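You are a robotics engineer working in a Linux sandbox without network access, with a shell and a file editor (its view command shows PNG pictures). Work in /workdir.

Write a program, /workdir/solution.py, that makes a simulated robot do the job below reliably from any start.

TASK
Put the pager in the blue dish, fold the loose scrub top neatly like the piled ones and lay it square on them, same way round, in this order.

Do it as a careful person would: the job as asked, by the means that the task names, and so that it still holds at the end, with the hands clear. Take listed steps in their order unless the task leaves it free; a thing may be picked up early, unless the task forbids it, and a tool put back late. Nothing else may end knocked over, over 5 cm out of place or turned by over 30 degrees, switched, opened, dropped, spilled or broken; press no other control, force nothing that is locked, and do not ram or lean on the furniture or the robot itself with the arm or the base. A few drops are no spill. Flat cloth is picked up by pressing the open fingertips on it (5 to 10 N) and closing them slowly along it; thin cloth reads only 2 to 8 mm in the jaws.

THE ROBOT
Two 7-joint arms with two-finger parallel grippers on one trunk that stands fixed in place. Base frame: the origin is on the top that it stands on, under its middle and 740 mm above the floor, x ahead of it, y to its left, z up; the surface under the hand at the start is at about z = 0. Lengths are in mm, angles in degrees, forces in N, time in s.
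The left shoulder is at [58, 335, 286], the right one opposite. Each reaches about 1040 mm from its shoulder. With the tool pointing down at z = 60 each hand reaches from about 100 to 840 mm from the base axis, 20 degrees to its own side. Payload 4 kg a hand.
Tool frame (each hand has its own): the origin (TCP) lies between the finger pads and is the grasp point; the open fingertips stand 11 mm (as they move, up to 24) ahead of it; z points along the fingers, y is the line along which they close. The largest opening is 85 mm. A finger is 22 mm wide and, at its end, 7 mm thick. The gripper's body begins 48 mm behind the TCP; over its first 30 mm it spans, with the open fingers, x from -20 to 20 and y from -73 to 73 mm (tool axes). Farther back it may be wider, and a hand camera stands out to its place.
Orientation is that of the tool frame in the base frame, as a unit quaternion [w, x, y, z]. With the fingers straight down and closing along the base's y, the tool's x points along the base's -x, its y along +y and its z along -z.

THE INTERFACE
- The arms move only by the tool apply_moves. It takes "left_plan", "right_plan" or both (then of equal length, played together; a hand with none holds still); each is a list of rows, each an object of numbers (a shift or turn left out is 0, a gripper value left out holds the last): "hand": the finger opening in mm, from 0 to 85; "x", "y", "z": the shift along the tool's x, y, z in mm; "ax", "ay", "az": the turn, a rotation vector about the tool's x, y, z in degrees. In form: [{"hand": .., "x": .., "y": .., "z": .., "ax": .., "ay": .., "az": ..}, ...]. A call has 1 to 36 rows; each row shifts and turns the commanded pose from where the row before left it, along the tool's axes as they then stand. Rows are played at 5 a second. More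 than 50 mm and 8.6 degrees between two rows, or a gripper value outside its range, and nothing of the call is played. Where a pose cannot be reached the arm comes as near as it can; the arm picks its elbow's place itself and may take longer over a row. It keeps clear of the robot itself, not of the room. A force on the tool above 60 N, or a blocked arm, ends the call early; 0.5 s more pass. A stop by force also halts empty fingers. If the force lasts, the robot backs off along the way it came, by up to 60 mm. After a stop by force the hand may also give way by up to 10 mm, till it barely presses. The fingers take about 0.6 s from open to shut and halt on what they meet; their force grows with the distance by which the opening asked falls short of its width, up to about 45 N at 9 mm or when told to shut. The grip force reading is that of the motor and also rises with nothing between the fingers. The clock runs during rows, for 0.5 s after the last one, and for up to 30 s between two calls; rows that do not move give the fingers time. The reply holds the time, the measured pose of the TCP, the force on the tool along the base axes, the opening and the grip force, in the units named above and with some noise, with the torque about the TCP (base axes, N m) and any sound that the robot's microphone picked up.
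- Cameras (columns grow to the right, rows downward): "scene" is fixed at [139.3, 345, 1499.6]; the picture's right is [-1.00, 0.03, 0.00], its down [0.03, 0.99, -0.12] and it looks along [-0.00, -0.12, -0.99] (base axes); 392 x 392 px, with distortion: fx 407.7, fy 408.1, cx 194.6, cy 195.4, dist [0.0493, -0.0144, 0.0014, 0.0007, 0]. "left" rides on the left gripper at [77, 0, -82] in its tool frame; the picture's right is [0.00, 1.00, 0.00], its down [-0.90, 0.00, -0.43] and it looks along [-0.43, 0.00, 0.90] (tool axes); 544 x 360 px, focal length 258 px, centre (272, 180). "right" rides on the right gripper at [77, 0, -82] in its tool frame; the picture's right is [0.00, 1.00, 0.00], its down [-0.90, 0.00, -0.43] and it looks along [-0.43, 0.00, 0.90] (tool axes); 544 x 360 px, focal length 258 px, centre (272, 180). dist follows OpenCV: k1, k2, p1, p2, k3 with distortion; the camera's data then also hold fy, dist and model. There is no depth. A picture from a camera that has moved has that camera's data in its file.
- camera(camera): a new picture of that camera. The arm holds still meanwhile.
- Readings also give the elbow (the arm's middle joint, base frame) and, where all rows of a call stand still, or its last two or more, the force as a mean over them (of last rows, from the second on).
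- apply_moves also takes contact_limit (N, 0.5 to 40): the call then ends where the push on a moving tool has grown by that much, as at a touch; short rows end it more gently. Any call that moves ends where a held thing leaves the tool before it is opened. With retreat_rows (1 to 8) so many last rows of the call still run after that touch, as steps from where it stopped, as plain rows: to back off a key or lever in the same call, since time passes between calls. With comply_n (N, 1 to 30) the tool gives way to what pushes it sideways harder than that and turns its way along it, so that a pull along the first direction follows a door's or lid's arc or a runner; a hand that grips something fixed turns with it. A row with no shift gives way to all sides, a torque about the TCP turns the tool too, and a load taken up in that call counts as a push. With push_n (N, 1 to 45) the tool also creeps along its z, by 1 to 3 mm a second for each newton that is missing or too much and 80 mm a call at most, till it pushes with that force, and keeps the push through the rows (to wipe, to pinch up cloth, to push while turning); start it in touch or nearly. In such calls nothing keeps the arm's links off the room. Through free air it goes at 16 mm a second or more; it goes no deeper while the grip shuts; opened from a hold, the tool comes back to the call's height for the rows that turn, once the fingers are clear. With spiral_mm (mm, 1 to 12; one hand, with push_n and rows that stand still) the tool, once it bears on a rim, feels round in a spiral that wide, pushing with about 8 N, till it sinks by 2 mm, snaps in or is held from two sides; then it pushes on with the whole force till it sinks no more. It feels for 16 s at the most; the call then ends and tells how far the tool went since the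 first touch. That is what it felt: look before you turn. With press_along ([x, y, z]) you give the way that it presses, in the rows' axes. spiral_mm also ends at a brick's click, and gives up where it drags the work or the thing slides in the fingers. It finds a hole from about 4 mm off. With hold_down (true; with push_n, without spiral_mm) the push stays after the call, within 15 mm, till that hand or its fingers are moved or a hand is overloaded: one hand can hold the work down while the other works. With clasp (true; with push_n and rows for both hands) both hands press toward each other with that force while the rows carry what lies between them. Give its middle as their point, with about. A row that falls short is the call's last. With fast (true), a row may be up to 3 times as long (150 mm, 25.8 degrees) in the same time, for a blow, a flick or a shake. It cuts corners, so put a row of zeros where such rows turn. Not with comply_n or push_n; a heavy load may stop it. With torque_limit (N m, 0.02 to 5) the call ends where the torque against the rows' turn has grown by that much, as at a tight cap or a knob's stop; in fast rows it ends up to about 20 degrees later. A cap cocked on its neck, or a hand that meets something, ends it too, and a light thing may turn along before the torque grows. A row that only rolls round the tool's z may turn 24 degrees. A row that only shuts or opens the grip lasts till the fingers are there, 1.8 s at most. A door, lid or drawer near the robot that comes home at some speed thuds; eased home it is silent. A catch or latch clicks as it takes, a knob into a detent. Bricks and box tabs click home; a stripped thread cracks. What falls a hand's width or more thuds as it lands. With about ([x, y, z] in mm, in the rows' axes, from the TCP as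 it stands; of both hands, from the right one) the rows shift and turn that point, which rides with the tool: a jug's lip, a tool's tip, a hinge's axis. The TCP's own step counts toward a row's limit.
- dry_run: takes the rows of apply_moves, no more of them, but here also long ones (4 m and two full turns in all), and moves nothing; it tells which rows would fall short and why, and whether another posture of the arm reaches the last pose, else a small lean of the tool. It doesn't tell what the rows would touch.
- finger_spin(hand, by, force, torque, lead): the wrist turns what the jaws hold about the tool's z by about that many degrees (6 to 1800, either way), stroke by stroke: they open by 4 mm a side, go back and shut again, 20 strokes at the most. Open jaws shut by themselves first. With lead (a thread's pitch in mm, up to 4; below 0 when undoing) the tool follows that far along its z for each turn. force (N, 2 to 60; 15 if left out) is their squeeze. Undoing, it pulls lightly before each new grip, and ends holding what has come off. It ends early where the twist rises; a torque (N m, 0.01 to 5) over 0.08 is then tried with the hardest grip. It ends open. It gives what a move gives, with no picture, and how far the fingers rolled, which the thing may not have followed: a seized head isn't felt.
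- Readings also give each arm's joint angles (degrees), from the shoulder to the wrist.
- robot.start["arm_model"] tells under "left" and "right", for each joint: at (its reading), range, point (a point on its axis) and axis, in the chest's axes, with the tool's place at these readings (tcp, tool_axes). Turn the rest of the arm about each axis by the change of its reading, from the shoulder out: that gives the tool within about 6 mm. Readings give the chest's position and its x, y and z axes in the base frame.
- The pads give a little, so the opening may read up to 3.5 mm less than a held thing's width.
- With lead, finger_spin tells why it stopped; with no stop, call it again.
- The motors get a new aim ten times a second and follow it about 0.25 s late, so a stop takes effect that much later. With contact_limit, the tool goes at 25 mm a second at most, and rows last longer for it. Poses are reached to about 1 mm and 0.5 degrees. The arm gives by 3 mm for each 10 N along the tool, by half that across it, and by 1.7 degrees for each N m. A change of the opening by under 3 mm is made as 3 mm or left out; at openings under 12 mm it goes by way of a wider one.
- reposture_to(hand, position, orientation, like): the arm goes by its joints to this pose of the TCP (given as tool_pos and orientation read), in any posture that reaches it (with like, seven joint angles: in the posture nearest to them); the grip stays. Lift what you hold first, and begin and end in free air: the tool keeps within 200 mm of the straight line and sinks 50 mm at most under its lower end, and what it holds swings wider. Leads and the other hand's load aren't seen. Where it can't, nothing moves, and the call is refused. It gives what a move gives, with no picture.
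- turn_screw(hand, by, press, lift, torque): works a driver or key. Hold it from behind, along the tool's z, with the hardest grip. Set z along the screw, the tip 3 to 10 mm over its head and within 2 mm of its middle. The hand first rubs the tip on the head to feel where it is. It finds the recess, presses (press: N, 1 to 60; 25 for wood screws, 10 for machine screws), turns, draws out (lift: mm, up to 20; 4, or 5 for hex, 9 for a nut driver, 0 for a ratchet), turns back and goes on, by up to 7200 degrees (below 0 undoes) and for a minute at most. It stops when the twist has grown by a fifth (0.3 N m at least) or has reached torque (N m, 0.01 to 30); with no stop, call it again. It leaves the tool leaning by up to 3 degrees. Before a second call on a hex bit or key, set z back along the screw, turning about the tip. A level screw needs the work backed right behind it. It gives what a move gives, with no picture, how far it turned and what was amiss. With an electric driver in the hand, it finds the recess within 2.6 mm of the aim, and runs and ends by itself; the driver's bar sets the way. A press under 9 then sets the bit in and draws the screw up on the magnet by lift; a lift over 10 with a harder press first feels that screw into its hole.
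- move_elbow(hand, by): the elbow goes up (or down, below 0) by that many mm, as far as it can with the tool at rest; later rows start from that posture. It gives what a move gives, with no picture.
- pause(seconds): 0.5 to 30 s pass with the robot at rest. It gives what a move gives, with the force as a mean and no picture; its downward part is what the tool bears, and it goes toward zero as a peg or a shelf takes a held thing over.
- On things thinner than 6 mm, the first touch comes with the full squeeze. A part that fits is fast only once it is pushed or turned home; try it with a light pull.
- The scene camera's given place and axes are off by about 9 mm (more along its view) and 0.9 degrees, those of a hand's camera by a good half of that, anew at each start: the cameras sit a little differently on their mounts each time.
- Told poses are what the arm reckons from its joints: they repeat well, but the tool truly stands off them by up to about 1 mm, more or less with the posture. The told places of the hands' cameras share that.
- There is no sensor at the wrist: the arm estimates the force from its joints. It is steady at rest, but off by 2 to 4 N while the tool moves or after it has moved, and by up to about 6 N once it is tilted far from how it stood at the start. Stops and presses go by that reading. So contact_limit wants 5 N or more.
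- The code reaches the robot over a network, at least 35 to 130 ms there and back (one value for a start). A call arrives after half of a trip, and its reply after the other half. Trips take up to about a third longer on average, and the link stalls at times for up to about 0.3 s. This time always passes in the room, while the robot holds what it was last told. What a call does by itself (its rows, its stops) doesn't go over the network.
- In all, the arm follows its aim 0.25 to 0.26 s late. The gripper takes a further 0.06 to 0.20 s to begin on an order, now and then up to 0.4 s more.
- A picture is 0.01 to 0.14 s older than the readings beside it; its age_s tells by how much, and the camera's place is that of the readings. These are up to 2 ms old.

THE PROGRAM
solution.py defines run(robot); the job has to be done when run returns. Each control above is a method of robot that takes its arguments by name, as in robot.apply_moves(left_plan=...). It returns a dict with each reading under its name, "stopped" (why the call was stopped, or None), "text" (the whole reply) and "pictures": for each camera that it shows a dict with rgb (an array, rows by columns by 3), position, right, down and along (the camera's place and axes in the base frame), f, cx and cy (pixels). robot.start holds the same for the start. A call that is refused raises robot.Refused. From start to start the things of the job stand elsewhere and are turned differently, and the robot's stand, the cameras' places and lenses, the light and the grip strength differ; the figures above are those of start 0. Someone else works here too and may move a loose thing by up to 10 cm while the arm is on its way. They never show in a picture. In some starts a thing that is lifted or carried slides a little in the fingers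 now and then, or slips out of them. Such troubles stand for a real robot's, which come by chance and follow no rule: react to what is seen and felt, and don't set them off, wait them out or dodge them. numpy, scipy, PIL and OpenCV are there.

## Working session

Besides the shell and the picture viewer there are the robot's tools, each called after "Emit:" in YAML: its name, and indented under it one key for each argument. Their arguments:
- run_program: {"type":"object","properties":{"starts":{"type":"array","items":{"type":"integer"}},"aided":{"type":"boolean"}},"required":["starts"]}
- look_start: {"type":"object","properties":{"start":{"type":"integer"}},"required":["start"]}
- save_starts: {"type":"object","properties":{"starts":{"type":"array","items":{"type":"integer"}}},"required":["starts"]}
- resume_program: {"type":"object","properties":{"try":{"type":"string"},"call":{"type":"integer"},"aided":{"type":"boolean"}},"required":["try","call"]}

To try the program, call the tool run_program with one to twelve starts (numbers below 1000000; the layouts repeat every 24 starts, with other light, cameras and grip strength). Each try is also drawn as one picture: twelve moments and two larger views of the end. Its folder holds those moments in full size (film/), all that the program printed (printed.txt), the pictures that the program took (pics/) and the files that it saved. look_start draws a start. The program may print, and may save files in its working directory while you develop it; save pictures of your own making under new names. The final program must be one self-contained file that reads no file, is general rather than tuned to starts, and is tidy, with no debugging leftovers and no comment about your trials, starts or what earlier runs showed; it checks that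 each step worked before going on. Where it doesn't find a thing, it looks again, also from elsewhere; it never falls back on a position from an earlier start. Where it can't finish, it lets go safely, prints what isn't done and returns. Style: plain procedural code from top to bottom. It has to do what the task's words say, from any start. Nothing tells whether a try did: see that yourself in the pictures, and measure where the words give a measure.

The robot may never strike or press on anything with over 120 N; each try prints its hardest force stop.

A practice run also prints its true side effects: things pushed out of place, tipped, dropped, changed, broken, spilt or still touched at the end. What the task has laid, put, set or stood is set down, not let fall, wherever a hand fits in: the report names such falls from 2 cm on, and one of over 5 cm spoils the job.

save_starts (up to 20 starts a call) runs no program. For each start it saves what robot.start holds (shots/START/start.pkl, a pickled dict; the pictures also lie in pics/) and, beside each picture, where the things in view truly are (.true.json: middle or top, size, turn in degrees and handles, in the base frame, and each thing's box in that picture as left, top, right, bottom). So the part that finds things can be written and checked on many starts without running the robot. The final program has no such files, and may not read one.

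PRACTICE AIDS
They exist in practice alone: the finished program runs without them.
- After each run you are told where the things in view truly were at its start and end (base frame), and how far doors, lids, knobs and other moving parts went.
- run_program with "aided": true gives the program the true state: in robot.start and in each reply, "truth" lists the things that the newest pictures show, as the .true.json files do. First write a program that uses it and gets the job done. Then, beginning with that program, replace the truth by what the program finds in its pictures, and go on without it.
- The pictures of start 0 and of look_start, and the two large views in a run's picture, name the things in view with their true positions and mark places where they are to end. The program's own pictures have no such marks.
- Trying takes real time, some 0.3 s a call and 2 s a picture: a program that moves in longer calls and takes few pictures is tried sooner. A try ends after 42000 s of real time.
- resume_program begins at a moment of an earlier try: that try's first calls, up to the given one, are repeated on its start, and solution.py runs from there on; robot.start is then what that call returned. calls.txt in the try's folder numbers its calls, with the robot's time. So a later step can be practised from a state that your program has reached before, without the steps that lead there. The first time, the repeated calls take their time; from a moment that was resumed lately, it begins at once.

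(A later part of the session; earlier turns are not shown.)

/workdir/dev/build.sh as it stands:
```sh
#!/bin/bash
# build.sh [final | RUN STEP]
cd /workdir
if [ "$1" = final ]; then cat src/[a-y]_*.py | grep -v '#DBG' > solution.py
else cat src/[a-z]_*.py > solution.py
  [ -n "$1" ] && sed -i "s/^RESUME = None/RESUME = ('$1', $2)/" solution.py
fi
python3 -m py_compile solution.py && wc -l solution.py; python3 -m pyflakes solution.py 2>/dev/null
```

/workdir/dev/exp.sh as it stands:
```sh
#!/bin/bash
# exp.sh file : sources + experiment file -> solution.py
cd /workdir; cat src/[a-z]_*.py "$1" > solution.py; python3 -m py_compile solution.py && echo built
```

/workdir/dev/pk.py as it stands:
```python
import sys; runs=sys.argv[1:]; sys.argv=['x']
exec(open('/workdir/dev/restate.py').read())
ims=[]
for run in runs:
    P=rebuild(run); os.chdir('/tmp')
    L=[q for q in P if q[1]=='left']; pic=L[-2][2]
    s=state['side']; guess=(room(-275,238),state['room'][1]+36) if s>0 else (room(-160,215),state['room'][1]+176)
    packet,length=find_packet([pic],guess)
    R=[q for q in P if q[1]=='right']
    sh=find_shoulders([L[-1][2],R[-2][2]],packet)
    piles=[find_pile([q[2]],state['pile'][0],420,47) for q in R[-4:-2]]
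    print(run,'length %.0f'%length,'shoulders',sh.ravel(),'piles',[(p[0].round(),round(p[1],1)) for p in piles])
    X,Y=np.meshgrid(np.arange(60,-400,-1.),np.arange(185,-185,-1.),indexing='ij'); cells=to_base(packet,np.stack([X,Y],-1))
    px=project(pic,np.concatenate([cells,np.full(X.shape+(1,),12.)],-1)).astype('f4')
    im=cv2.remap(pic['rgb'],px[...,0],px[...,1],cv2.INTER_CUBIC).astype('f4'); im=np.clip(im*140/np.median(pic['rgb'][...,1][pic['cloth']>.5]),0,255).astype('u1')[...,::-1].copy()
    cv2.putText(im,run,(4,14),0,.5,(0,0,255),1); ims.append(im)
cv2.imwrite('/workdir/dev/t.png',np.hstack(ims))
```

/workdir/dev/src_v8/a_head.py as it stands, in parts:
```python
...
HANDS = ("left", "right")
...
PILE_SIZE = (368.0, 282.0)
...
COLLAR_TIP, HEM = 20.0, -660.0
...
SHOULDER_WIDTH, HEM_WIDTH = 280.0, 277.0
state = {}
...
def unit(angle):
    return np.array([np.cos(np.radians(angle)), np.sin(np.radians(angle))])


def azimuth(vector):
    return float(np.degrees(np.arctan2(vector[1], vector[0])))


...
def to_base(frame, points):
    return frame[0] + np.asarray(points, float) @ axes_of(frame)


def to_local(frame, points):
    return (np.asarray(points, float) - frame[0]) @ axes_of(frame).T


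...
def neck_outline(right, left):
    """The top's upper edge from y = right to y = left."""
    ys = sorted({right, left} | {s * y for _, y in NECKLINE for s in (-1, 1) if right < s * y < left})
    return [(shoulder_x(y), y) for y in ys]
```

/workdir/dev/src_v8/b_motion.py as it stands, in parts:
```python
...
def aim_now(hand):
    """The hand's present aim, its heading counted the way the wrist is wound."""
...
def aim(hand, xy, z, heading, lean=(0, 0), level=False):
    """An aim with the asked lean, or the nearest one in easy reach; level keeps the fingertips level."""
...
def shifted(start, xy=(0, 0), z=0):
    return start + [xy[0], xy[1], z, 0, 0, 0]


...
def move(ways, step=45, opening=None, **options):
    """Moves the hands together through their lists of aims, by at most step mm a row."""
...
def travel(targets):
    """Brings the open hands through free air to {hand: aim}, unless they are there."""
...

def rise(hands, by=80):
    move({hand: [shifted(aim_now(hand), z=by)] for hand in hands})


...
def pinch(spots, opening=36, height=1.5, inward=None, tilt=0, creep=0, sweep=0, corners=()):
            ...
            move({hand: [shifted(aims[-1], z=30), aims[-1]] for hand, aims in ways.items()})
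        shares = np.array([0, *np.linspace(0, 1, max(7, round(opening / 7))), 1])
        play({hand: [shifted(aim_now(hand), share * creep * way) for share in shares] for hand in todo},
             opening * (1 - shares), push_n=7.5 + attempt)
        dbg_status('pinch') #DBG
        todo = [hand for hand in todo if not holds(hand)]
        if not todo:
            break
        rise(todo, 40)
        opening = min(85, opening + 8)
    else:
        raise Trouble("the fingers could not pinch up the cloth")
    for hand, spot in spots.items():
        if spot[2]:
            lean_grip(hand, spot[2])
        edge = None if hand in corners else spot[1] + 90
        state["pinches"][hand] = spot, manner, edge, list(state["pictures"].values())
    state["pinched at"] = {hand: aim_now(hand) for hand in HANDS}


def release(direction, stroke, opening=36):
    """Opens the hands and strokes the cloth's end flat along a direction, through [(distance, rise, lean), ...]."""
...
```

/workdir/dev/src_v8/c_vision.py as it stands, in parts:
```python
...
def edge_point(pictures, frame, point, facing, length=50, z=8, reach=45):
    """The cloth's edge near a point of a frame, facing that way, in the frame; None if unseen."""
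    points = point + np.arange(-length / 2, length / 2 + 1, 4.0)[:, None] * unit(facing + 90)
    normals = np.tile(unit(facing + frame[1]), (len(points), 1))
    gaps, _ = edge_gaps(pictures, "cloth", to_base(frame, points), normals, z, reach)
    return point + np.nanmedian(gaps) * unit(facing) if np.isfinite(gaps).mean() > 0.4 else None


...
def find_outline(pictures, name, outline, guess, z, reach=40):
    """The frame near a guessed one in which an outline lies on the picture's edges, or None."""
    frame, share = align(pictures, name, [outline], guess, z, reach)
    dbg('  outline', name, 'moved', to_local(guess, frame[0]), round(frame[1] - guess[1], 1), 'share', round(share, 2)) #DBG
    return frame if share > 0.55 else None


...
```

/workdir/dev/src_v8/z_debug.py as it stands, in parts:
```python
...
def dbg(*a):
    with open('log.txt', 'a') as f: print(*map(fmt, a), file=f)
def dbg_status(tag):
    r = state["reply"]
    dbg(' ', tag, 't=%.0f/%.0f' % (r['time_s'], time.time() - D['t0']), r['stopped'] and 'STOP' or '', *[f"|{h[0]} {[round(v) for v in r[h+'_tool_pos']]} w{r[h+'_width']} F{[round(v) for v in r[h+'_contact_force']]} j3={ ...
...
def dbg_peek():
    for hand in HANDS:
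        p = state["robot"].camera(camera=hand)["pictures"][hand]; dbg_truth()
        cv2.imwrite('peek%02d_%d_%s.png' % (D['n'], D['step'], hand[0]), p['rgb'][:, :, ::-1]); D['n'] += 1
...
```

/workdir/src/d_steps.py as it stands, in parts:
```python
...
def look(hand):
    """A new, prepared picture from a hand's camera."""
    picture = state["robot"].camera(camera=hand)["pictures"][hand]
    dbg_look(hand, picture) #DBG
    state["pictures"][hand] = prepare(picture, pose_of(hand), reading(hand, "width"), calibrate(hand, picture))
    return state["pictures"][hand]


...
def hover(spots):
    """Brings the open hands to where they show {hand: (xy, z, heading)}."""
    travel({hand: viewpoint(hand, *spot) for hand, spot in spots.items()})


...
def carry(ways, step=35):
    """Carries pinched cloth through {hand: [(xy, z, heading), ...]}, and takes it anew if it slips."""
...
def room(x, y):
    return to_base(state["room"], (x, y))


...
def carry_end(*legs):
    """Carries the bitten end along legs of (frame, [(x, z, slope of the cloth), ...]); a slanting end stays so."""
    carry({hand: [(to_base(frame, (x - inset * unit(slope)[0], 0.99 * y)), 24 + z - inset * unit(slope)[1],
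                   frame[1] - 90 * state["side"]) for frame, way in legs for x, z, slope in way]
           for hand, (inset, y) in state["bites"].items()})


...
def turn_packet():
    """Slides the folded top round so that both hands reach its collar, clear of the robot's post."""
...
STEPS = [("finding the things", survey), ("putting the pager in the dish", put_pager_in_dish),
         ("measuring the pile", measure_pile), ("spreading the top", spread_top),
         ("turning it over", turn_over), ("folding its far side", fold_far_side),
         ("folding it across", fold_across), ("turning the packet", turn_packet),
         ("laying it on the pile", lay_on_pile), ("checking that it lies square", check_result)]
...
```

```bash
cd /workdir; cut -c1-220 runs/109_start338/log.txt | grep -v mount; cat dev/sheet.py; ls runs/109_start338/pics | grep png | tr '\n' ' '; python3 - <<'E'
import cv2,glob,numpy as np
F=sorted(glob.glob('/workdir/runs/109_start338/pics/*.png'))[-4:]
I=[cv2.imread(f) for f in F]
cv2.imwrite('/workdir/dev/t.png',np.hstack([np.vstack([I[1],I[0]]),np.vstack([I[3],I[2]])]))
E
```

```text
== 4 turning it over calls 0 t=93/491
   TRUE H- (252 -123 2) H+ (627 -99 -38) T+ (526 444 1) T- (350 405 1) neck (385 552 2) top 29
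  outline cloth moved [-2.6  7.6] 0.9 share 0.8
neck [388.8 555.4] 0.9
hem [-661.5 -161. ] spots ([540.  522.8] [560.9 -81.2])
  pinch t=105/633  |l [542, 523, 26] w7.2 F[1, 0, 8] j3=-9 |r [562, -80, 26] w4.5 F[0, 0, 8] j3=13
  carried t=116/780  |l [157, 524, 33] w6.7 F[1, -1, 2] j3=-6 |r [166, -86, 34] w4.5 F[2, 0, 2] j3=5
== 5 folding its far side calls 9 t=121/820
   TRUE H- (525 -122 13) H+ (229 -106 20) T+ (340 440 7) T- (624 423 -33) neck (288 547 2) top 31
  outline cloth moved [-7.  -1.2] 2.2 share 0.91
neck [291.7 550.3] 2.2
near [-656.5  157.5] far [-676.  -225.5] fold [-100.   140.5] sleeve [ -64.3 -260. ] reach 275 travels {left: 225, right: 124}
  pinch t=134/956  |l [569, 454, 26] w3.2 F[-1, 1, 7] j3=-18 |r [507, -99, 27] w6.4 F[-1, -1, 7] j3=20
  carried t=138/1012  |l [343, 450, 33] w3.2 F[2, 0, 2] j3=-14 |r [382, -103, 34] w4.5 F[2, 0, 3] j3=18
== 6 x calls 18 t=143/1058
   TRUE H- (374 -121 25) H+ (241 -109 20) T+ (351 436 5) T- (397 454 12) neck (301 547 2) top 31
  outline cloth moved [ -0.2 -14.1] 2.7 share 0.78
neck [305.9 550.3] 2.7
strip ([-660.5  161.5] [-678.  -115.5]) ([-150.   145.5] [-150.  -140.5]) ([ -40.  -140.5] [ -70.  -140.5] [-100.  -140.5] [-130.  -140.5])
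"""sheet.py cols RUN:NN .. : looks/peeks by number -> dev/t.png"""
import sys,glob,pickle,cv2,numpy as np
cols=int(sys.argv[1]); ims=[]
for a in sys.argv[2:]:
    run,ns=a.split(':')
    for n in ns.split(','):
        f=glob.glob(f'/workdir/runs/{run}/????{int(n):02d}_*')[0]
        im=cv2.imread(f) if f.endswith('png') else pickle.load(open(f,'rb'))[0]['rgb'][:,:,::-1].copy()
        cv2.putText(im,run[-3:]+' '+f.split('/')[-1],(4,16),0,.5,(0,255,255),1); ims.append(im)
while len(ims)%cols: ims.append(ims[0]*0)
W=np.vstack([np.hstack(ims[i:i+cols]) for i in range(0,len(ims),cols)])
if cols>2: W=cv2.resize(W,None,fx=.8,fy=.8,interpolation=cv2.INTER_AREA)
cv2.imwrite('/workdir/dev/t.png',W)
055_right.png 056_left.png 057_right.png 070_left.png 071_right.png 081_left.png 082_right.png 
```

View /workdir/dev/t.png

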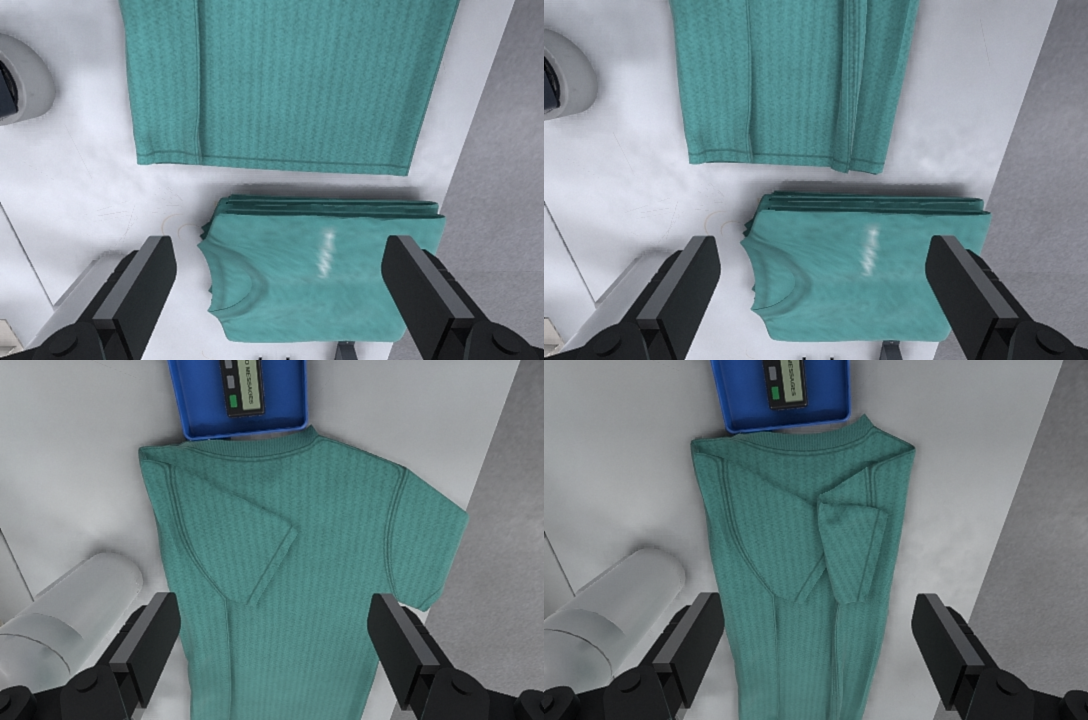

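```bash
cd /workdir; python3 - <<'E'
p='src/b_motion.py'; s=open(p).read()
s=s.replace('''def rise(hands, by=80):
    move({hand: [shifted(aim_now(hand), z=by)] for hand in hands})''','''def rise(hands, by=80, opening=None):
    move({hand: [shifted(aim_now(hand), z=by)] for hand in hands}, opening=opening)''')
s=s.replace('''        rise(todo, 40)
        opening = min(85, opening + 8)
''','''        opening = min(85, opening + 8)
        rise(todo, 40, opening)
''')
open(p,'w').write(s)
E
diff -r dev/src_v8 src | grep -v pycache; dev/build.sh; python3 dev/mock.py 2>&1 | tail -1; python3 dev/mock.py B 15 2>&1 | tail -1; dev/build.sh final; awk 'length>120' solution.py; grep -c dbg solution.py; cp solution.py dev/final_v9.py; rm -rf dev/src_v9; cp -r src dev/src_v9
```

```text
diff -r dev/src_v8/b_motion.py src/b_motion.py
156,157c156,157
< def rise(hands, by=80):
<     move({hand: [shifted(aim_now(hand), z=by)] for hand in hands})
---
> def rise(hands, by=80, opening=None):
>     move({hand: [shifted(aim_now(hand), z=by)] for hand in hands}, opening=opening)
211d210
<         rise(todo, 40)
212a212
>         rise(todo, 40, opening)
diff -r dev/src_v8/d_steps.py src/d_steps.py
362c362
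<     usual = np.array([HEM, -min(161, table_width(state["body"], (HEM + 22, 0)) - 30)])
---
>     usual = np.array([HEM, -min(161, table_width(state["body"], (HEM + 22, 0)) - 34)])
373c373
<     pinch({hand: (spot, heading, 0) for hand, spot in zip(HANDS, spots)}, 45, corners=["right"])
---
>     pinch({hand: (spot, heading, 0) for hand, spot in zip(HANDS, spots)}, 56, -0.5, corners=["right"])
550c550
<     inside = float(np.clip(hem + 35 - opening, 5, 40)) if side > 0 else 30
---
>     inside = float(np.clip(hem + 35 - opening, 22, 40)) if side > 0 else 30
561c561
<     ahead, aside, turn = (8, 2, -1.5) if side > 0 else (0, -5, 0)
---
>     ahead, aside, turn = (5, 0, -1) if side > 0 else (3, -4, 0)
569c569
<         release(pile[1], [(44, 1, 12), (81 + inside, -3, 24), (103 + inside, -9, 24)])
---
>         release(pile[1], [(44, 2, 12), (88 + inside, -3, 24), (123 + inside, -11, 24)])
1409 solution.py
The pager is in the dish and the folded top lies on the pile.
The pager is in the dish and the folded top lies on the pile.
1298 solution.py
0
```

Emit:
run_program:
  starts: [344,345,346,347,348,349]

```text
start 344: the program ran to its end; ended at 250 s after 105 calls; force stops 0; side effects: none; picture: runs/110_start344/film.png
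truly, at the start (base frame, mm): pager middle [64.0, -101.0, 10.0], turned -114.0 degrees; dish top [273.0, 624.0, 4.0], turned 103.0 degrees; teal scrub top middle [283.0, 264.0, 7.0], its own corners (two of the hem, then the upper outer ends) [[532.0, 400.0, 2.0], [331.0, -53.0, 2.0], [347.0, -42.0, 5.0], [233.0, 325.0, 9.0]], the middle of its top edge [467.0, 324.0, 6.0], 49% lying open; blue dish middle [273.0, 624.0, 13.0], turned 103.0 degrees
truly, at the end (base frame, mm): pager middle [272.0, 622.0, 14.0], turned 103.0 degrees; dish top [273.0, 624.0, 4.0], turned 103.0 degrees; teal scrub top middle [415.0, -295.0, 70.0], its own corners (two of the hem, then the upper outer ends) [[288.0, -380.0, 75.0], [262.0, -241.0, 64.0], [366.0, -355.0, 74.0], [338.0, -397.0, 79.0]], the middle of its top edge [245.0, -298.0, 64.0], 28% lying open; folded teal scrub top middle [398.0, -302.0, 49.0], turned 90.0 degrees; folded teal scrub top middle [388.0, -298.0, 29.0], turned 91.0 degrees; folded teal scrub top middle [381.0, -301.0, 9.0], turned 89.0 degrees
The pager is in the dish and the folded top lies on the pile.

start 345: the program ran to its end; ended at 247 s after 104 calls; force stops 0; side effects: none; picture: runs/110_start345/film.png
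truly, at the start (base frame, mm): pager middle [273.0, -113.0, 10.0], turned 124.0 degrees; dish top [184.0, 637.0, 4.0], turned 99.0 degrees; teal scrub top middle [342.0, 270.0, 7.0], its own corners (two of the hem, then the upper outer ends) [[595.0, 397.0, 2.0], [379.0, -48.0, 2.0], [396.0, -38.0, 5.0], [294.0, 332.0, 9.0]], the middle of its top edge [528.0, 323.0, 6.0], 48% lying open; blue dish middle [184.0, 637.0, 13.0], turned 99.0 degrees
truly, at the end (base frame, mm): pager middle [184.0, 637.0, 14.0], turned -81.0 degrees; dish top [184.0, 637.0, 4.0], turned 99.0 degrees; teal scrub top middle [384.0, -337.0, 70.0], its own corners (two of the hem, then the upper outer ends) [[243.0, -425.0, 70.0], [232.0, -267.0, 61.0], [327.0, -391.0, 74.0], [311.0, -446.0, 69.0]], the middle of its top edge [219.0, -325.0, 60.0], 28% lying open; folded teal scrub top middle [371.0, -333.0, 49.0], turned 95.0 degrees; folded teal scrub top middle [362.0, -336.0, 29.0], turned 96.0 degrees; folded teal scrub top middle [356.0, -339.0, 9.0], turned 93.0 degrees; long red sample tube middle [497.0, -545.0, 59.0], turned 90.0 degrees
The pager is in the dish and the folded top lies on the pile.

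start 346: the program ran to its end; ended at 215 s after 94 calls; force stops 0; side effects: none; picture: runs/110_start346/film.png
truly, at the start (base frame, mm): pager middle [166.0, -141.0, 10.0], turned 131.0 degrees; dish top [308.0, 608.0, 4.0], turned 52.0 degrees; teal scrub top middle [313.0, 275.0, 7.0], its own corners (two of the hem, then the upper outer ends) [[568.0, 400.0, 2.0], [346.0, -44.0, 2.0], [363.0, -33.0, 5.0], [267.0, 338.0, 9.0]], the middle of its top edge [500.0, 326.0, 6.0], 49% lying open; blue dish middle [308.0, 608.0, 13.0], turned 52.0 degrees
truly, at the end (base frame, mm): pager middle [309.0, 609.0, 14.0], turned -128.0 degrees; dish top [308.0, 608.0, 4.0], turned 52.0 degrees; teal scrub top middle [393.0, -309.0, 71.0], its own corners (two of the hem, then the upper outer ends) [[266.0, -367.0, 69.0], [257.0, -219.0, 67.0], [336.0, -351.0, 75.0], [292.0, -387.0, 70.0]], the middle of its top edge [228.0, -283.0, 80.0], 28% lying open; folded teal scrub top middle [380.0, -315.0, 49.0], turned 84.0 degrees; folded teal scrub top middle [371.0, -303.0, 29.0], turned 85.0 degrees; folded teal scrub top middle [365.0, -306.0, 9.0], turned 82.0 degrees
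The pager is in the dish and the folded top lies on the pile.

start 347: the program ran to its end; ended at 261 s after 103 calls; force stops 0; side effects: none; picture: runs/110_start347/film.png
truly, at the start (base frame, mm): pager middle [99.0, -69.0, 10.0], turned 67.0 degrees; dish top [200.0, 590.0, 4.0], turned 89.0 degrees; teal scrub top middle [314.0, 270.0, 7.0], its own corners (two of the hem, then the upper outer ends) [[571.0, 393.0, 2.0], [345.0, -49.0, 2.0], [362.0, -39.0, 5.0], [269.0, 334.0, 9.0]], the middle of its top edge [502.0, 319.0, 6.0], 49% lying open; blue dish middle [200.0, 590.0, 13.0], turned 89.0 degrees
truly, at the end (base frame, mm): pager middle [199.0, 591.0, 14.0], turned -91.0 degrees; dish top [201.0, 590.0, 4.0], turned 89.0 degrees; teal scrub top middle [380.0, -335.0, 71.0], its own corners (two of the hem, then the upper outer ends) [[261.0, -420.0, 68.0], [223.0, -282.0, 64.0], [330.0, -394.0, 76.0], [307.0, -456.0, 69.0]], the middle of its top edge [222.0, -340.0, 60.0], 28% lying open; folded teal scrub top middle [367.0, -340.0, 49.0], turned 96.0 degrees; folded teal scrub top middle [358.0, -342.0, 29.0], turned 98.0 degrees; folded teal scrub top middle [353.0, -348.0, 9.0], turned 95.0 degrees; long red sample tube middle [497.0, -545.0, 59.0], turned 90.0 degrees
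The pager is in the dish and the folded top lies on the pile.

start 348: the program ran to its end; ended at 233 s after 98 calls; force stops 0; side effects: none; picture: runs/110_start348/film.png
truly, at the start (base frame, mm): pager middle [103.0, -17.0, 10.0], turned 86.0 degrees; dish top [224.0, 629.0, 4.0], turned 100.0 degrees; teal scrub top middle [308.0, 284.0, 7.0], its own corners (two of the hem, then the upper outer ends) [[557.0, 420.0, 2.0], [355.0, -33.0, 2.0], [372.0, -22.0, 5.0], [258.0, 345.0, 9.0]], the middle of its top edge [492.0, 343.0, 6.0], 48% lying open; blue dish middle [224.0, 629.0, 13.0], turned 100.0 degrees; folded teal scrub top middle [394.0, -320.0, 49.0], turned 90.0 degrees; folded teal scrub top middle [385.0, -316.0, 29.0], turned 91.0 degrees
truly, at the end (base frame, mm): pager middle [225.0, 633.0, 14.0], turned -81.0 degrees; dish top [223.0, 629.0, 4.0], turned 100.0 degrees; teal scrub top middle [410.0, -318.0, 72.0], its own corners (two of the hem, then the upper outer ends) [[288.0, -384.0, 67.0], [283.0, -237.0, 68.0], [349.0, -352.0, 77.0], [323.0, -423.0, 72.0]], the middle of its top edge [235.0, -313.0, 65.0], 28% lying open; folded teal scrub top middle [394.0, -320.0, 49.0], turned 90.0 degrees; folded teal scrub top middle [385.0, -316.0, 29.0], turned 91.0 degrees; folded teal scrub top middle [378.0, -319.0, 9.0], turned 88.0 degrees; long red sample tube middle [497.0, -545.0, 59.0], turned 90.0 degrees
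The pager is in the dish and the folded top lies on the pile.

start 349: the program ran to its end; ended at 229 s after 96 calls; force stops 0; side effects: none; picture: runs/110_start349/film.png
truly, at the start (base frame, mm): pager middle [205.0, -91.0, 10.0], turned 65.0 degrees; dish top [360.0, 613.0, 4.0], turned 66.0 degrees; teal scrub top middle [327.0, 241.0, 7.0], its own corners (two of the hem, then the upper outer ends) [[579.0, 374.0, 2.0], [370.0, -76.0, 2.0], [387.0, -66.0, 5.0], [279.0, 303.0, 9.0]], the middle of its top edge [513.0, 298.0, 6.0], 49% lying open; blue dish middle [360.0, 613.0, 13.0], turned 66.0 degrees; folded teal scrub top middle [367.0, -321.0, 49.0], turned 87.0 degrees; folded teal scrub top middle [357.0, -313.0, 29.0], turned 88.0 degrees; folded teal scrub top middle [351.0, -316.0, 9.0], turned 86.0 degrees
truly, at the end (base frame, mm): pager middle [361.0, 612.0, 14.0], turned -114.0 degrees; dish top [361.0, 613.0, 4.0], turned 66.0 degrees; teal scrub top middle [364.0, -320.0, 75.0], its own corners (two of the hem, then the upper outer ends) [[244.0, -394.0, 63.0], [243.0, -275.0, 63.0], [332.0, -340.0, 102.0], [264.0, -428.0, 75.0]], the middle of its top edge [209.0, -305.0, 80.0], 27% lying open; folded teal scrub top middle [367.0, -321.0, 49.0], turned 87.0 degrees; folded teal scrub top middle [357.0, -313.0, 29.0], turned 88.0 degrees; folded teal scrub top middle [351.0, -316.0, 9.0], turned 86.0 degrees
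The pager is in the dish and the folded top lies on the pile.
```

```bash
cd /workdir; cat > dev/fin6.sh <<'E'
#!/bin/bash
cd /workdir; python3 dev/fin.py $1 $2 $3 | grep -v '   pile'; cp dev/t.png dev/t1.png; python3 dev/fin.py $4 $5 $6 | grep -v '   pile'; python3 -c "
import cv2,numpy as np
cv2.imwrite('dev/t.png',np.vstack([cv2.imread('dev/t1.png'),cv2.imread('dev/t.png')]))"
E
chmod +x dev/fin6.sh; dev/fin6.sh 110_start344:398,-302,90 110_start345:371,-333,95 110_start346:380,-315,84 110_start347:367,-340,96 110_start348:394,-320,90 110_start349:367,-321,87
```

```text
110_start344 seen-true [-1.5 -3.6] 0.8
   end  x -184..188 y -164..134 | fold -182 left 128/132 right -159/-151 | L 372 W 298
110_start345 seen-true [-1.8 -5.3] 0.5
   end  x -179..181 y -140..153 | fold -176 left 152/136 right -137/-139 | L 360 W 293
110_start346 seen-true [-2.7 -3.6] 0.7
   end  x -177..185 y -160..134 | fold -172 left 128/132 right -157/-142 | L 362 W 294
110_start347 seen-true [-1.8 -6.4] 1.2
   end  x -176..193 y -153..139 | fold -172 left 132/138 right -153/-146 | L 370 W 293
110_start348 seen-true [-3.4  0.5] -0.3
   end  x -182..192 y -144..143 | fold -180 left 141/132 right -143/-138 | L 374 W 287
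110_start349 seen-true [ 2.9 -3.5] 0.9
   end  x -170..196 y -148..136 | fold -169 left 132/135 right -147/-135 | L 366 W 284
```

View /workdir/dev/t.png

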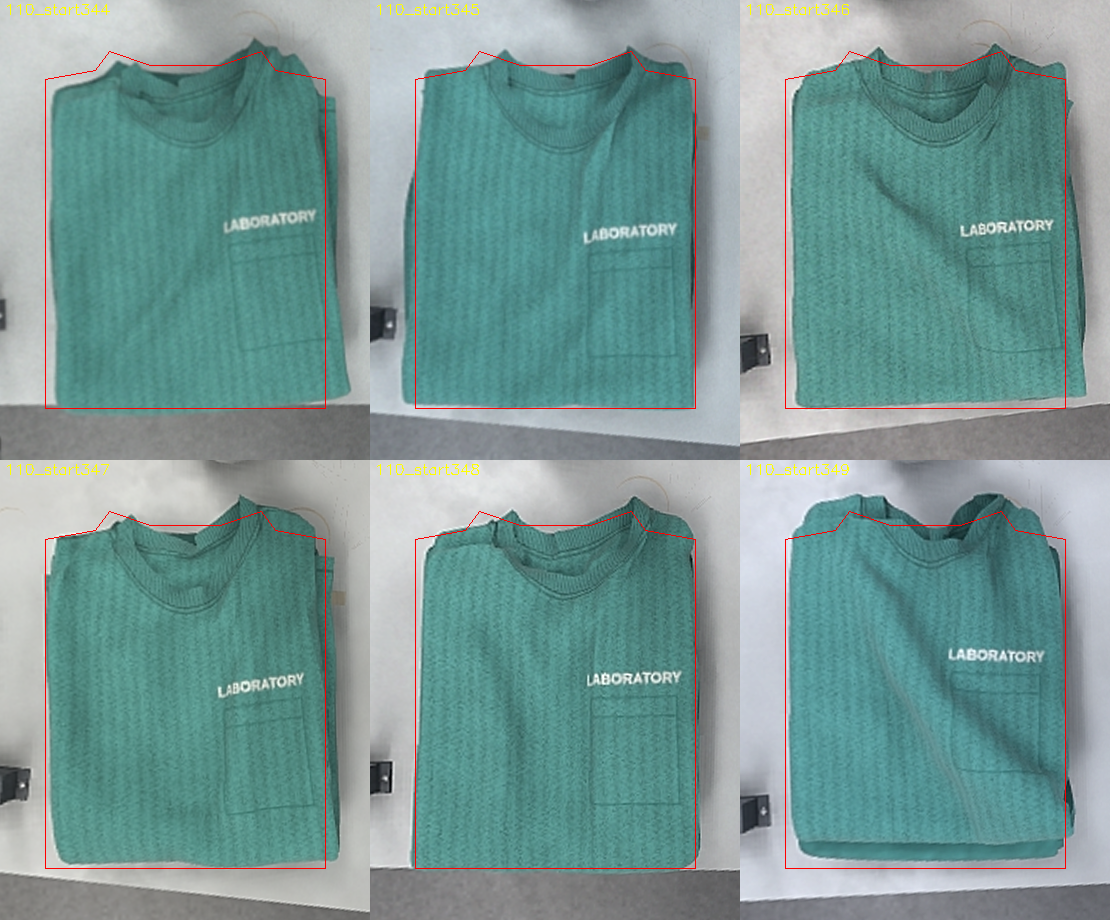

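```bash
cd /workdir; python3 dev/pk.py 110_start34{4,5,6,7,8,9} 2>&1 | grep length | cut -c1-80; python3 -c "
import cv2
im=cv2.imread('dev/t.png'); cv2.imwrite('dev/t.png',cv2.resize(im,None,fx=.75,fy=.75,interpolation=cv2.INTER_AREA))"; tail -13 runs/110_start349/calls.txt;  python3 dev/restate.py 110_start349 | tail -1
```

```text
110_start344 length 351 shoulders [   0.5  134.5    6.5 -142.5] piles [(array([ 
110_start345 length 349 shoulders [   1.5  144.5   -3.5 -139.5] piles [(array([ 
110_start346 length 360 shoulders [   0.5  140.5   -1.5 -148.5] piles [(array([ 
110_start347 length 356 shoulders [  -2.5  138.5    2.5 -145.5] piles [(array([ 
110_start348 length 357 shoulders [   5.5  135.5    3.5 -147.5] piles [(array([ 
110_start349 length 357 shoulders [   3.5  146.5   -5.5 -140.5] piles [(array([ 
84 198.3 s camera
85 198.4 s camera
86 201.7 s apply_moves
87 205.8 s apply_moves
88 209.5 s apply_moves
89 211.9 s apply_moves
90 215.6 s apply_moves
91 218.3 s apply_moves
92 219.5 s apply_moves
93 222.3 s apply_moves
94 223.3 s apply_moves
95 229.0 s apply_moves
96 229.1 s camera
110_start349 (array([ 167., -123.]), 1.0) 1 (array([ 364.1, -316.8]), np.float64(177.93851513263002))
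```

View /workdir/dev/t.png

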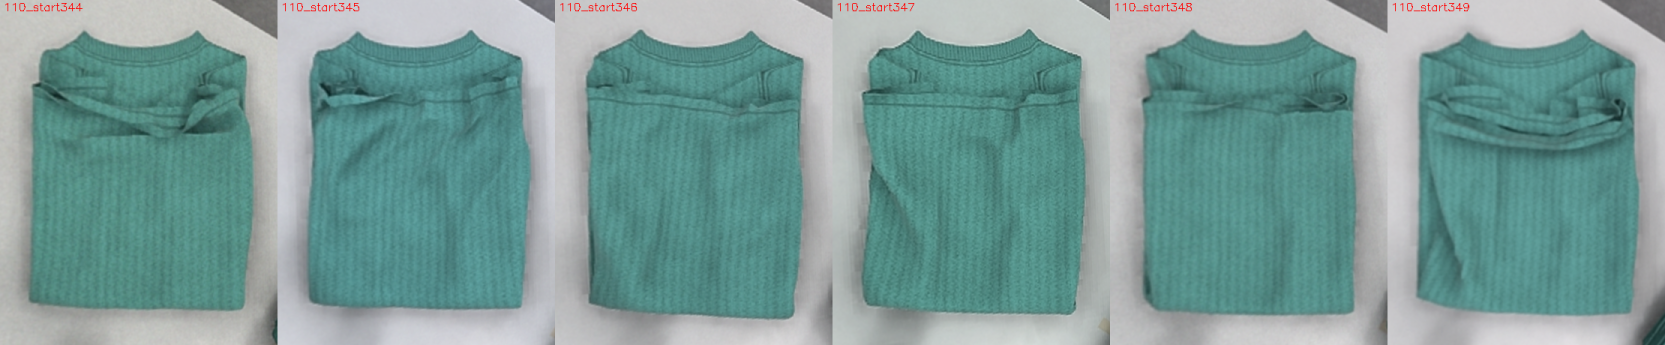

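```bash
cd /workdir; python3 - <<'E'
import cv2,glob,numpy as np
rows=[]
for r in ('110_start349','107_start342'):
    L=sorted(glob.glob(f'/workdir/runs/{r}/pics/*_left.png')); R=sorted(glob.glob(f'/workdir/runs/{r}/pics/*_right.png'))
    rows.append(np.hstack([cv2.imread(f) for f in (L[-3],R[-5],R[-2])]))
cv2.imwrite('/workdir/dev/t.png',np.vstack(rows))
E
sed -n 60,80p runs/110_start349/calls.txt
```

```text
60 139.7 s camera
61 139.9 s camera
62 143.4 s apply_moves
63 145.5 s apply_moves
64 154.1 s apply_moves
65 159.5 s apply_moves
66 159.6 s camera
67 159.7 s camera
68 162.3 s apply_moves
69 163.5 s apply_moves
70 165.5 s apply_moves
71 166.5 s apply_moves
72 169.7 s apply_moves
73 171.1 s apply_moves
74 174.5 s apply_moves
75 175.6 s apply_moves
76 179.5 s apply_moves
77 182.6 s reposture_to
78 187.5 s reposture_to
79 187.6 s camera
80 193.2 s apply_moves
```

View /workdir/dev/t.png

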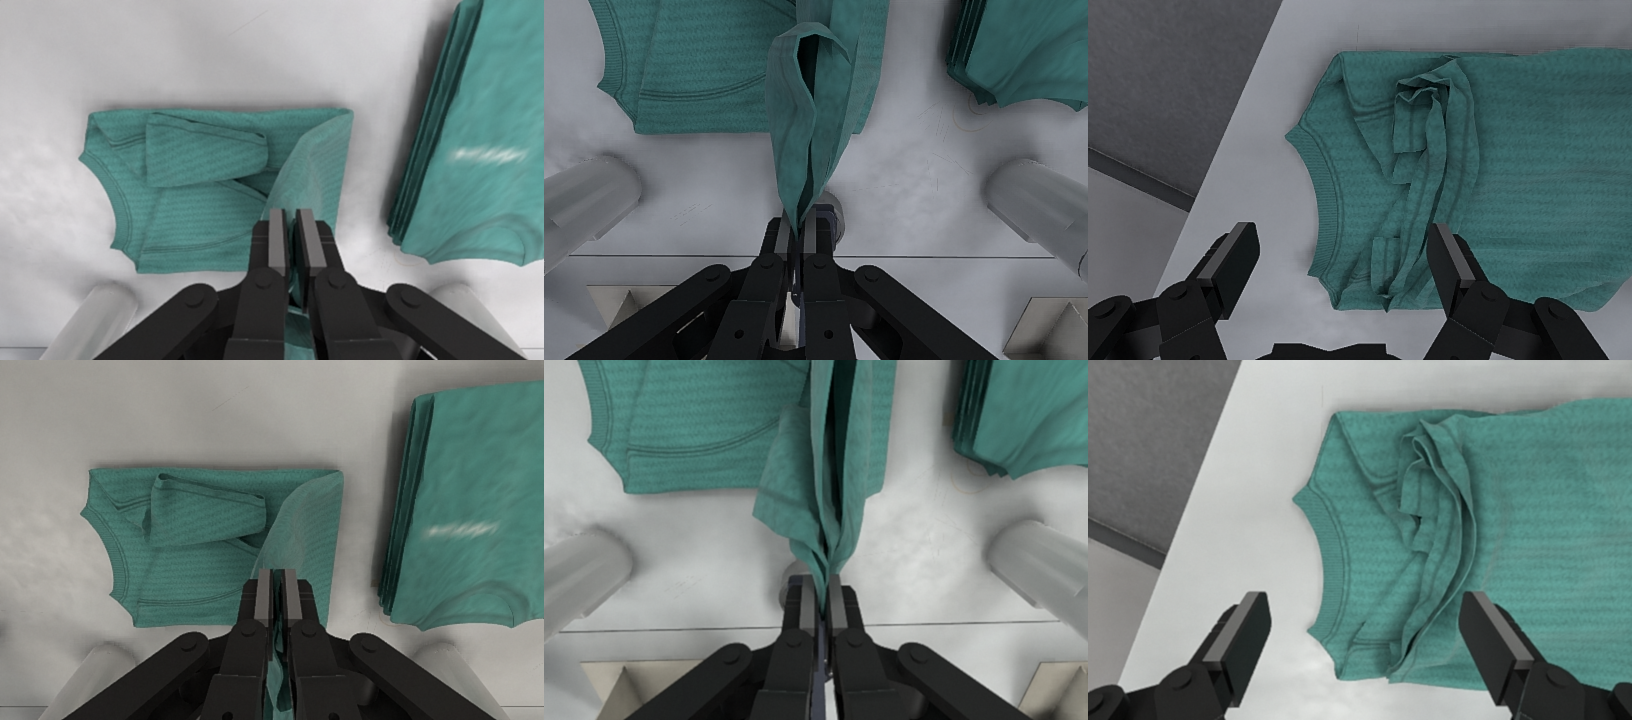

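```bash
cd /workdir; cat > dev/x_349.py <<'E'
RESUME = ('110_start349', 6)
STOP = 7
def x_look():
    back = aim_now("left")
    hover({"left": (to_base(state["packet"], (60, -10)), 230, state["packet"][1] - 90), "right": (to_base(state["packet"], (-260, 40)), 200, state["packet"][1])}); look("left")
def x_step():
    now = {h: aim_now(h) for h in HANDS}; ang = now['left'][3] + 90
    hem = ((now['left'][:2] + now['right'][:2]) / 2 - 110 * unit(ang), ang)
    dz = (now['left'][2] - now['right'][2]) / 2 / 0.866
    state['bites'] = {h: (s * dz, to_local(hem, now[h][:2])[1] / 0.99) for h, s in zip(HANDS, (-1, 1))}
    dbg('bites', state['bites'], hem); dbg_status('resumed')
    guess = (to_base(hem, (402 - COLLAR_TIP, 0)), hem[1])
    pictures = [look(hand) for hand in HANDS]
    neck = ((find_outline(pictures, "cloth", neck_outline(-125, 125), guess, 4) or guess)[0], hem[1])
    sides = [edge_point(pictures, neck, (-110, side * SHOULDER_WIDTH / 2), side * 90, 100) for side in (1, -1)]
    chest = to_base(neck, (-110, 0) if any(side is None for side in sides) else (sides[0] + sides[1]) / 2)
    chest = state["chest"] = (chest, azimuth(chest - hem[0]))
    dbg('mid-arc', neck[0], sides, 'axis', hem[1], chest[1])
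    x_lay(chest)
    state["packet"] = (to_base(chest, (110 + COLLAR_TIP - PILE_SIZE[0] / 2, 0)), chest[1])
    dbg('packet', state["packet"], 'to', room(-275, 238))
    x_look()
def x_lay(chest):
    carry_end((chest, [(-105, 190, 45), (-48, 90, 25), (-20, 36, 10), (0, 18, 0)])); dbg('aims', [aim_now(h) for h in HANDS]); dbg_peek()
    release(chest[1], [(0, -3, 0), (55, -3, 0), (57, 15, 0)])
def x_turn():
    turn_packet(); x_look()
STEPS[6] = ("x", x_step); STEPS[7] = ("x", x_turn)
E
dev/exp.sh dev/x_349.py
```

```text
built
```

Emit:
resume_program:
  try: "110_start349"
  call: 67
  aided: true

```text
start 349: the program ran to its end; ended at 186 s after 17 calls; force stops 0; side effects: none; picture: runs/111_start349/film.png
truly, at the start (base frame, mm): pager middle [205.0, -91.0, 10.0], turned 65.0 degrees; dish top [360.0, 613.0, 4.0], turned 66.0 degrees; teal scrub top middle [327.0, 241.0, 7.0], its own corners (two of the hem, then the upper outer ends) [[579.0, 374.0, 2.0], [370.0, -76.0, 2.0], [387.0, -66.0, 5.0], [279.0, 303.0, 9.0]], the middle of its top edge [513.0, 298.0, 6.0], 49% lying open; blue dish middle [360.0, 613.0, 13.0], turned 66.0 degrees; folded teal scrub top middle [367.0, -321.0, 49.0], turned 87.0 degrees; folded teal scrub top middle [357.0, -313.0, 29.0], turned 88.0 degrees; folded teal scrub top middle [351.0, -316.0, 9.0], turned 86.0 degrees
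truly, at the end (base frame, mm): pager middle [361.0, 612.0, 14.0], turned -114.0 degrees; dish top [361.0, 613.0, 4.0], turned 66.0 degrees; teal scrub top middle [338.0, 68.0, 11.0], its own corners (two of the hem, then the upper outer ends) [[477.0, 85.0, 17.0], [413.0, 198.0, 28.0], [429.0, 76.0, 5.0], [482.0, 38.0, 11.0]], the middle of its top edge [482.0, 190.0, 2.0], 31% lying open; folded teal scrub top middle [367.0, -321.0, 49.0], turned 87.0 degrees; folded teal scrub top middle [357.0, -313.0, 29.0], turned 88.0 degrees; folded teal scrub top middle [351.0, -316.0, 9.0], turned 86.0 degrees
The pager is in the dish and the folded top lies on the pile.
```

```bash
cd /workdir; cut -c1-240 runs/111_start349/log.txt | grep -v mount; ls runs/111_start349; python3 dev/sheet.py 2 111_start349:2,3,4,5
```

```text
== 6 x calls 0 t=160/1281
bites {left: (3.002 -130.8), right: (-3.002 130.8)} ([ 296.1 -103.5] 89.66)
  resumed t=160/1281  |l [426, 5, 282] w4.8 F[-2, -1, -1] j3=-35 |r [167, 8, 287] w3.6 F[2, -2, 2] j3=30
   TRUE H- (368 -10 277) H+ (254 7 283) T+ (346 163 5) T- (408 183 18) neck (286 275 2) top 288
  outline cloth moved [-6.8  9.3] 0.9 share 0.59
mid-arc [289.  271.7] ([-110.   140.5] [-110.  -149.5]) axis 89.66 90.69
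  carried t=163/1326  |l [422, 159, 42] w4.8 F[-2, -3, 2] j3=-25 |r [163, 162, 42] w3.6 F[2, 1, 2] j3=21
aims ([422.6 159.2  41.7   0.6   0.2  -0.2] [163.  162.4  41.5   0.7   0.    0. ])
   TRUE H- (379 173 35) H+ (243 182 49) T+ (345 166 5) T- (407 188 13) neck (284 276 2) top 49
packet ([293.5 107.7] 90.69) to [331.3  74.1]
   TRUE H- (354 240 17) H+ (229 235 27) T+ (340 193 5) T- (399 223 11) neck (266 292 2) top 46
== 7 x calls 10 t=170/1399
turn 23
  slid t=178/1478  |l [411, 108, 28] w60.7 F[-1, -1, 3] j3=-31 |r [211, 24, 26] w60.7 F[1, -1, 3] j3=26
   untwist left [386. 100. 230. -55.   0.   0.] (-10.3 33.5 -69.8 100 33.1 70.6 -12.9)
   -> (19.8 18.4 -19.8 100.7 6.7 62.1 13.6)
   TRUE H- (477 85 17) H+ (413 198 28) T+ (429 76 5) T- (482 38 11) neck (482 190 2) top 46
calls.txt
film
film.png
log.txt
look00_6_l.pkl
look01_6_r.pkl
look04_6_l.pkl
look05_7_l.pkl
peek02_6_l.png
peek03_6_r.png
pics
printed.txt
solution.py
state6.pk
state7.pk
```

View /workdir/dev/t.png

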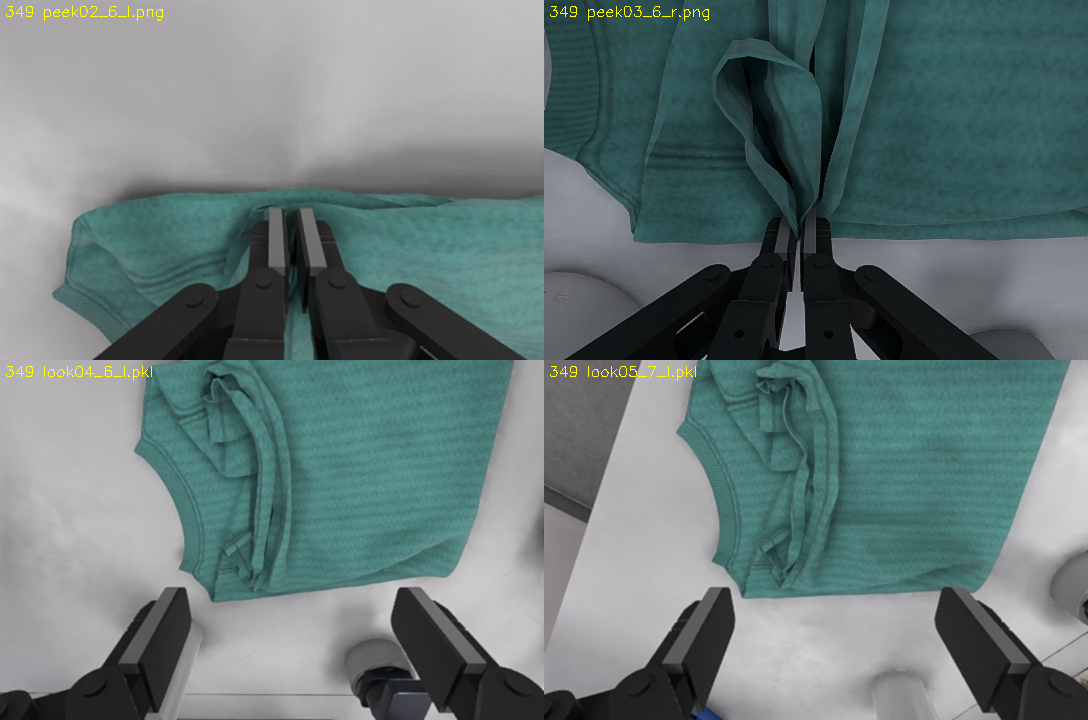

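```bash
cd /workdir; cat dev/x_349.py > dev/x_349b.py; cat >> dev/x_349b.py <<'E'
STOP = 6
def x_lay(chest):
    carry_end((chest, [(-105, 190, 45), (-48, 90, 25), (-20, 36, 10), (0, 18, 0)]))
    release(chest[1], [(0, -3, 0), (55, -3, 0), (57, 15, 0)])
    comb = [aim("left", to_base(chest, (x, -10)), z, chest[1]) for x, z in ((-35, 100), (-35, 31), (85, 31), (88, 100))]
    travel({"left": comb[0], "right": aim("right", to_base(chest, (-260, 40)), 150, chest[1])})
    look("left")
    move({"left": comb[1:]}, 15)
E
dev/exp.sh dev/x_349b.py
```

```text
built
```

Emit:
resume_program:
  try: "110_start349"
  call: 67
  aided: true

```text
start 349: the program ran to its end; ended at 178 s after 11 calls; force stops 0; side effects: none; picture: runs/112_start349/film.png
truly, at the start (base frame, mm): pager middle [205.0, -91.0, 10.0], turned 65.0 degrees; dish top [360.0, 613.0, 4.0], turned 66.0 degrees; teal scrub top middle [327.0, 241.0, 7.0], its own corners (two of the hem, then the upper outer ends) [[579.0, 374.0, 2.0], [370.0, -76.0, 2.0], [387.0, -66.0, 5.0], [279.0, 303.0, 9.0]], the middle of its top edge [513.0, 298.0, 6.0], 49% lying open; blue dish middle [360.0, 613.0, 13.0], turned 66.0 degrees; folded teal scrub top middle [367.0, -321.0, 49.0], turned 87.0 degrees; folded teal scrub top middle [357.0, -313.0, 29.0], turned 88.0 degrees; folded teal scrub top middle [351.0, -316.0, 9.0], turned 86.0 degrees
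truly, at the end (base frame, mm): pager middle [361.0, 612.0, 14.0], turned -114.0 degrees; dish top [361.0, 613.0, 4.0], turned 66.0 degrees; teal scrub top middle [313.0, 168.0, 11.0], its own corners (two of the hem, then the upper outer ends) [[342.0, 290.0, 13.0], [224.0, 280.0, 10.0], [337.0, 252.0, 5.0], [393.0, 289.0, 10.0]], the middle of its top edge [251.0, 342.0, 2.0], 30% lying open; folded teal scrub top middle [367.0, -321.0, 49.0], turned 87.0 degrees; folded teal scrub top middle [357.0, -313.0, 29.0], turned 88.0 degrees; folded teal scrub top middle [351.0, -316.0, 9.0], turned 86.0 degrees
The pager is in the dish and the folded top lies on the pile.
```

```bash
cd /workdir; cat dev/x_349.py > dev/x_349c.py; cat >> dev/x_349c.py <<'E'
STOP = 6
def x_lay(chest):
    way = [(-105, 190, 45), (-44, 90, 25), (-12, 40, 10), (10, 24, 0)]
    leans = {"left": 45, "right": 10}
    carry({hand: [(to_base(chest, (x - inset * unit(slope)[0] - (6 if hand == "right" else 0), 0.99 * y)), 24 + z - inset * unit(slope)[1] - (4 if hand == "right" else 0),
                   chest[1] - 90, -leans[hand] * (1 - slope / 60) * unit(chest[1])) for x, z, slope in way]
           for hand, (inset, y) in state["bites"].items()})
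    dbg('aims', [aim_now(h) for h in HANDS]); dbg_peek()
    release(chest[1], [(0, -1, 0), (55, -1, 0), (57, 15, 0)])
E
dev/exp.sh dev/x_349c.py
```

```text
built
```

Emit:
resume_program:
  try: "110_start349"
  call: 67
  aided: true

```text
start 349: the program ran to its end; ended at 174 s after 11 calls; force stops 0; side effects: none; picture: runs/113_start349/film.png
truly, at the start (base frame, mm): pager middle [205.0, -91.0, 10.0], turned 65.0 degrees; dish top [360.0, 613.0, 4.0], turned 66.0 degrees; teal scrub top middle [327.0, 241.0, 7.0], its own corners (two of the hem, then the upper outer ends) [[579.0, 374.0, 2.0], [370.0, -76.0, 2.0], [387.0, -66.0, 5.0], [279.0, 303.0, 9.0]], the middle of its top edge [513.0, 298.0, 6.0], 49% lying open; blue dish middle [360.0, 613.0, 13.0], turned 66.0 degrees; folded teal scrub top middle [367.0, -321.0, 49.0], turned 87.0 degrees; folded teal scrub top middle [357.0, -313.0, 29.0], turned 88.0 degrees; folded teal scrub top middle [351.0, -316.0, 9.0], turned 86.0 degrees
truly, at the end (base frame, mm): pager middle [361.0, 612.0, 14.0], turned -114.0 degrees; dish top [361.0, 613.0, 4.0], turned 66.0 degrees; teal scrub top middle [300.0, 84.0, 11.0], its own corners (two of the hem, then the upper outer ends) [[391.0, 208.0, 12.0], [237.0, 220.0, 23.0], [346.0, 164.0, 5.0], [409.0, 185.0, 11.0]], the middle of its top edge [286.0, 275.0, 2.0], 31% lying open; folded teal scrub top middle [367.0, -321.0, 49.0], turned 87.0 degrees; folded teal scrub top middle [357.0, -313.0, 29.0], turned 88.0 degrees; folded teal scrub top middle [351.0, -316.0, 9.0], turned 86.0 degrees
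The pager is in the dish and the folded top lies on the pile.
```

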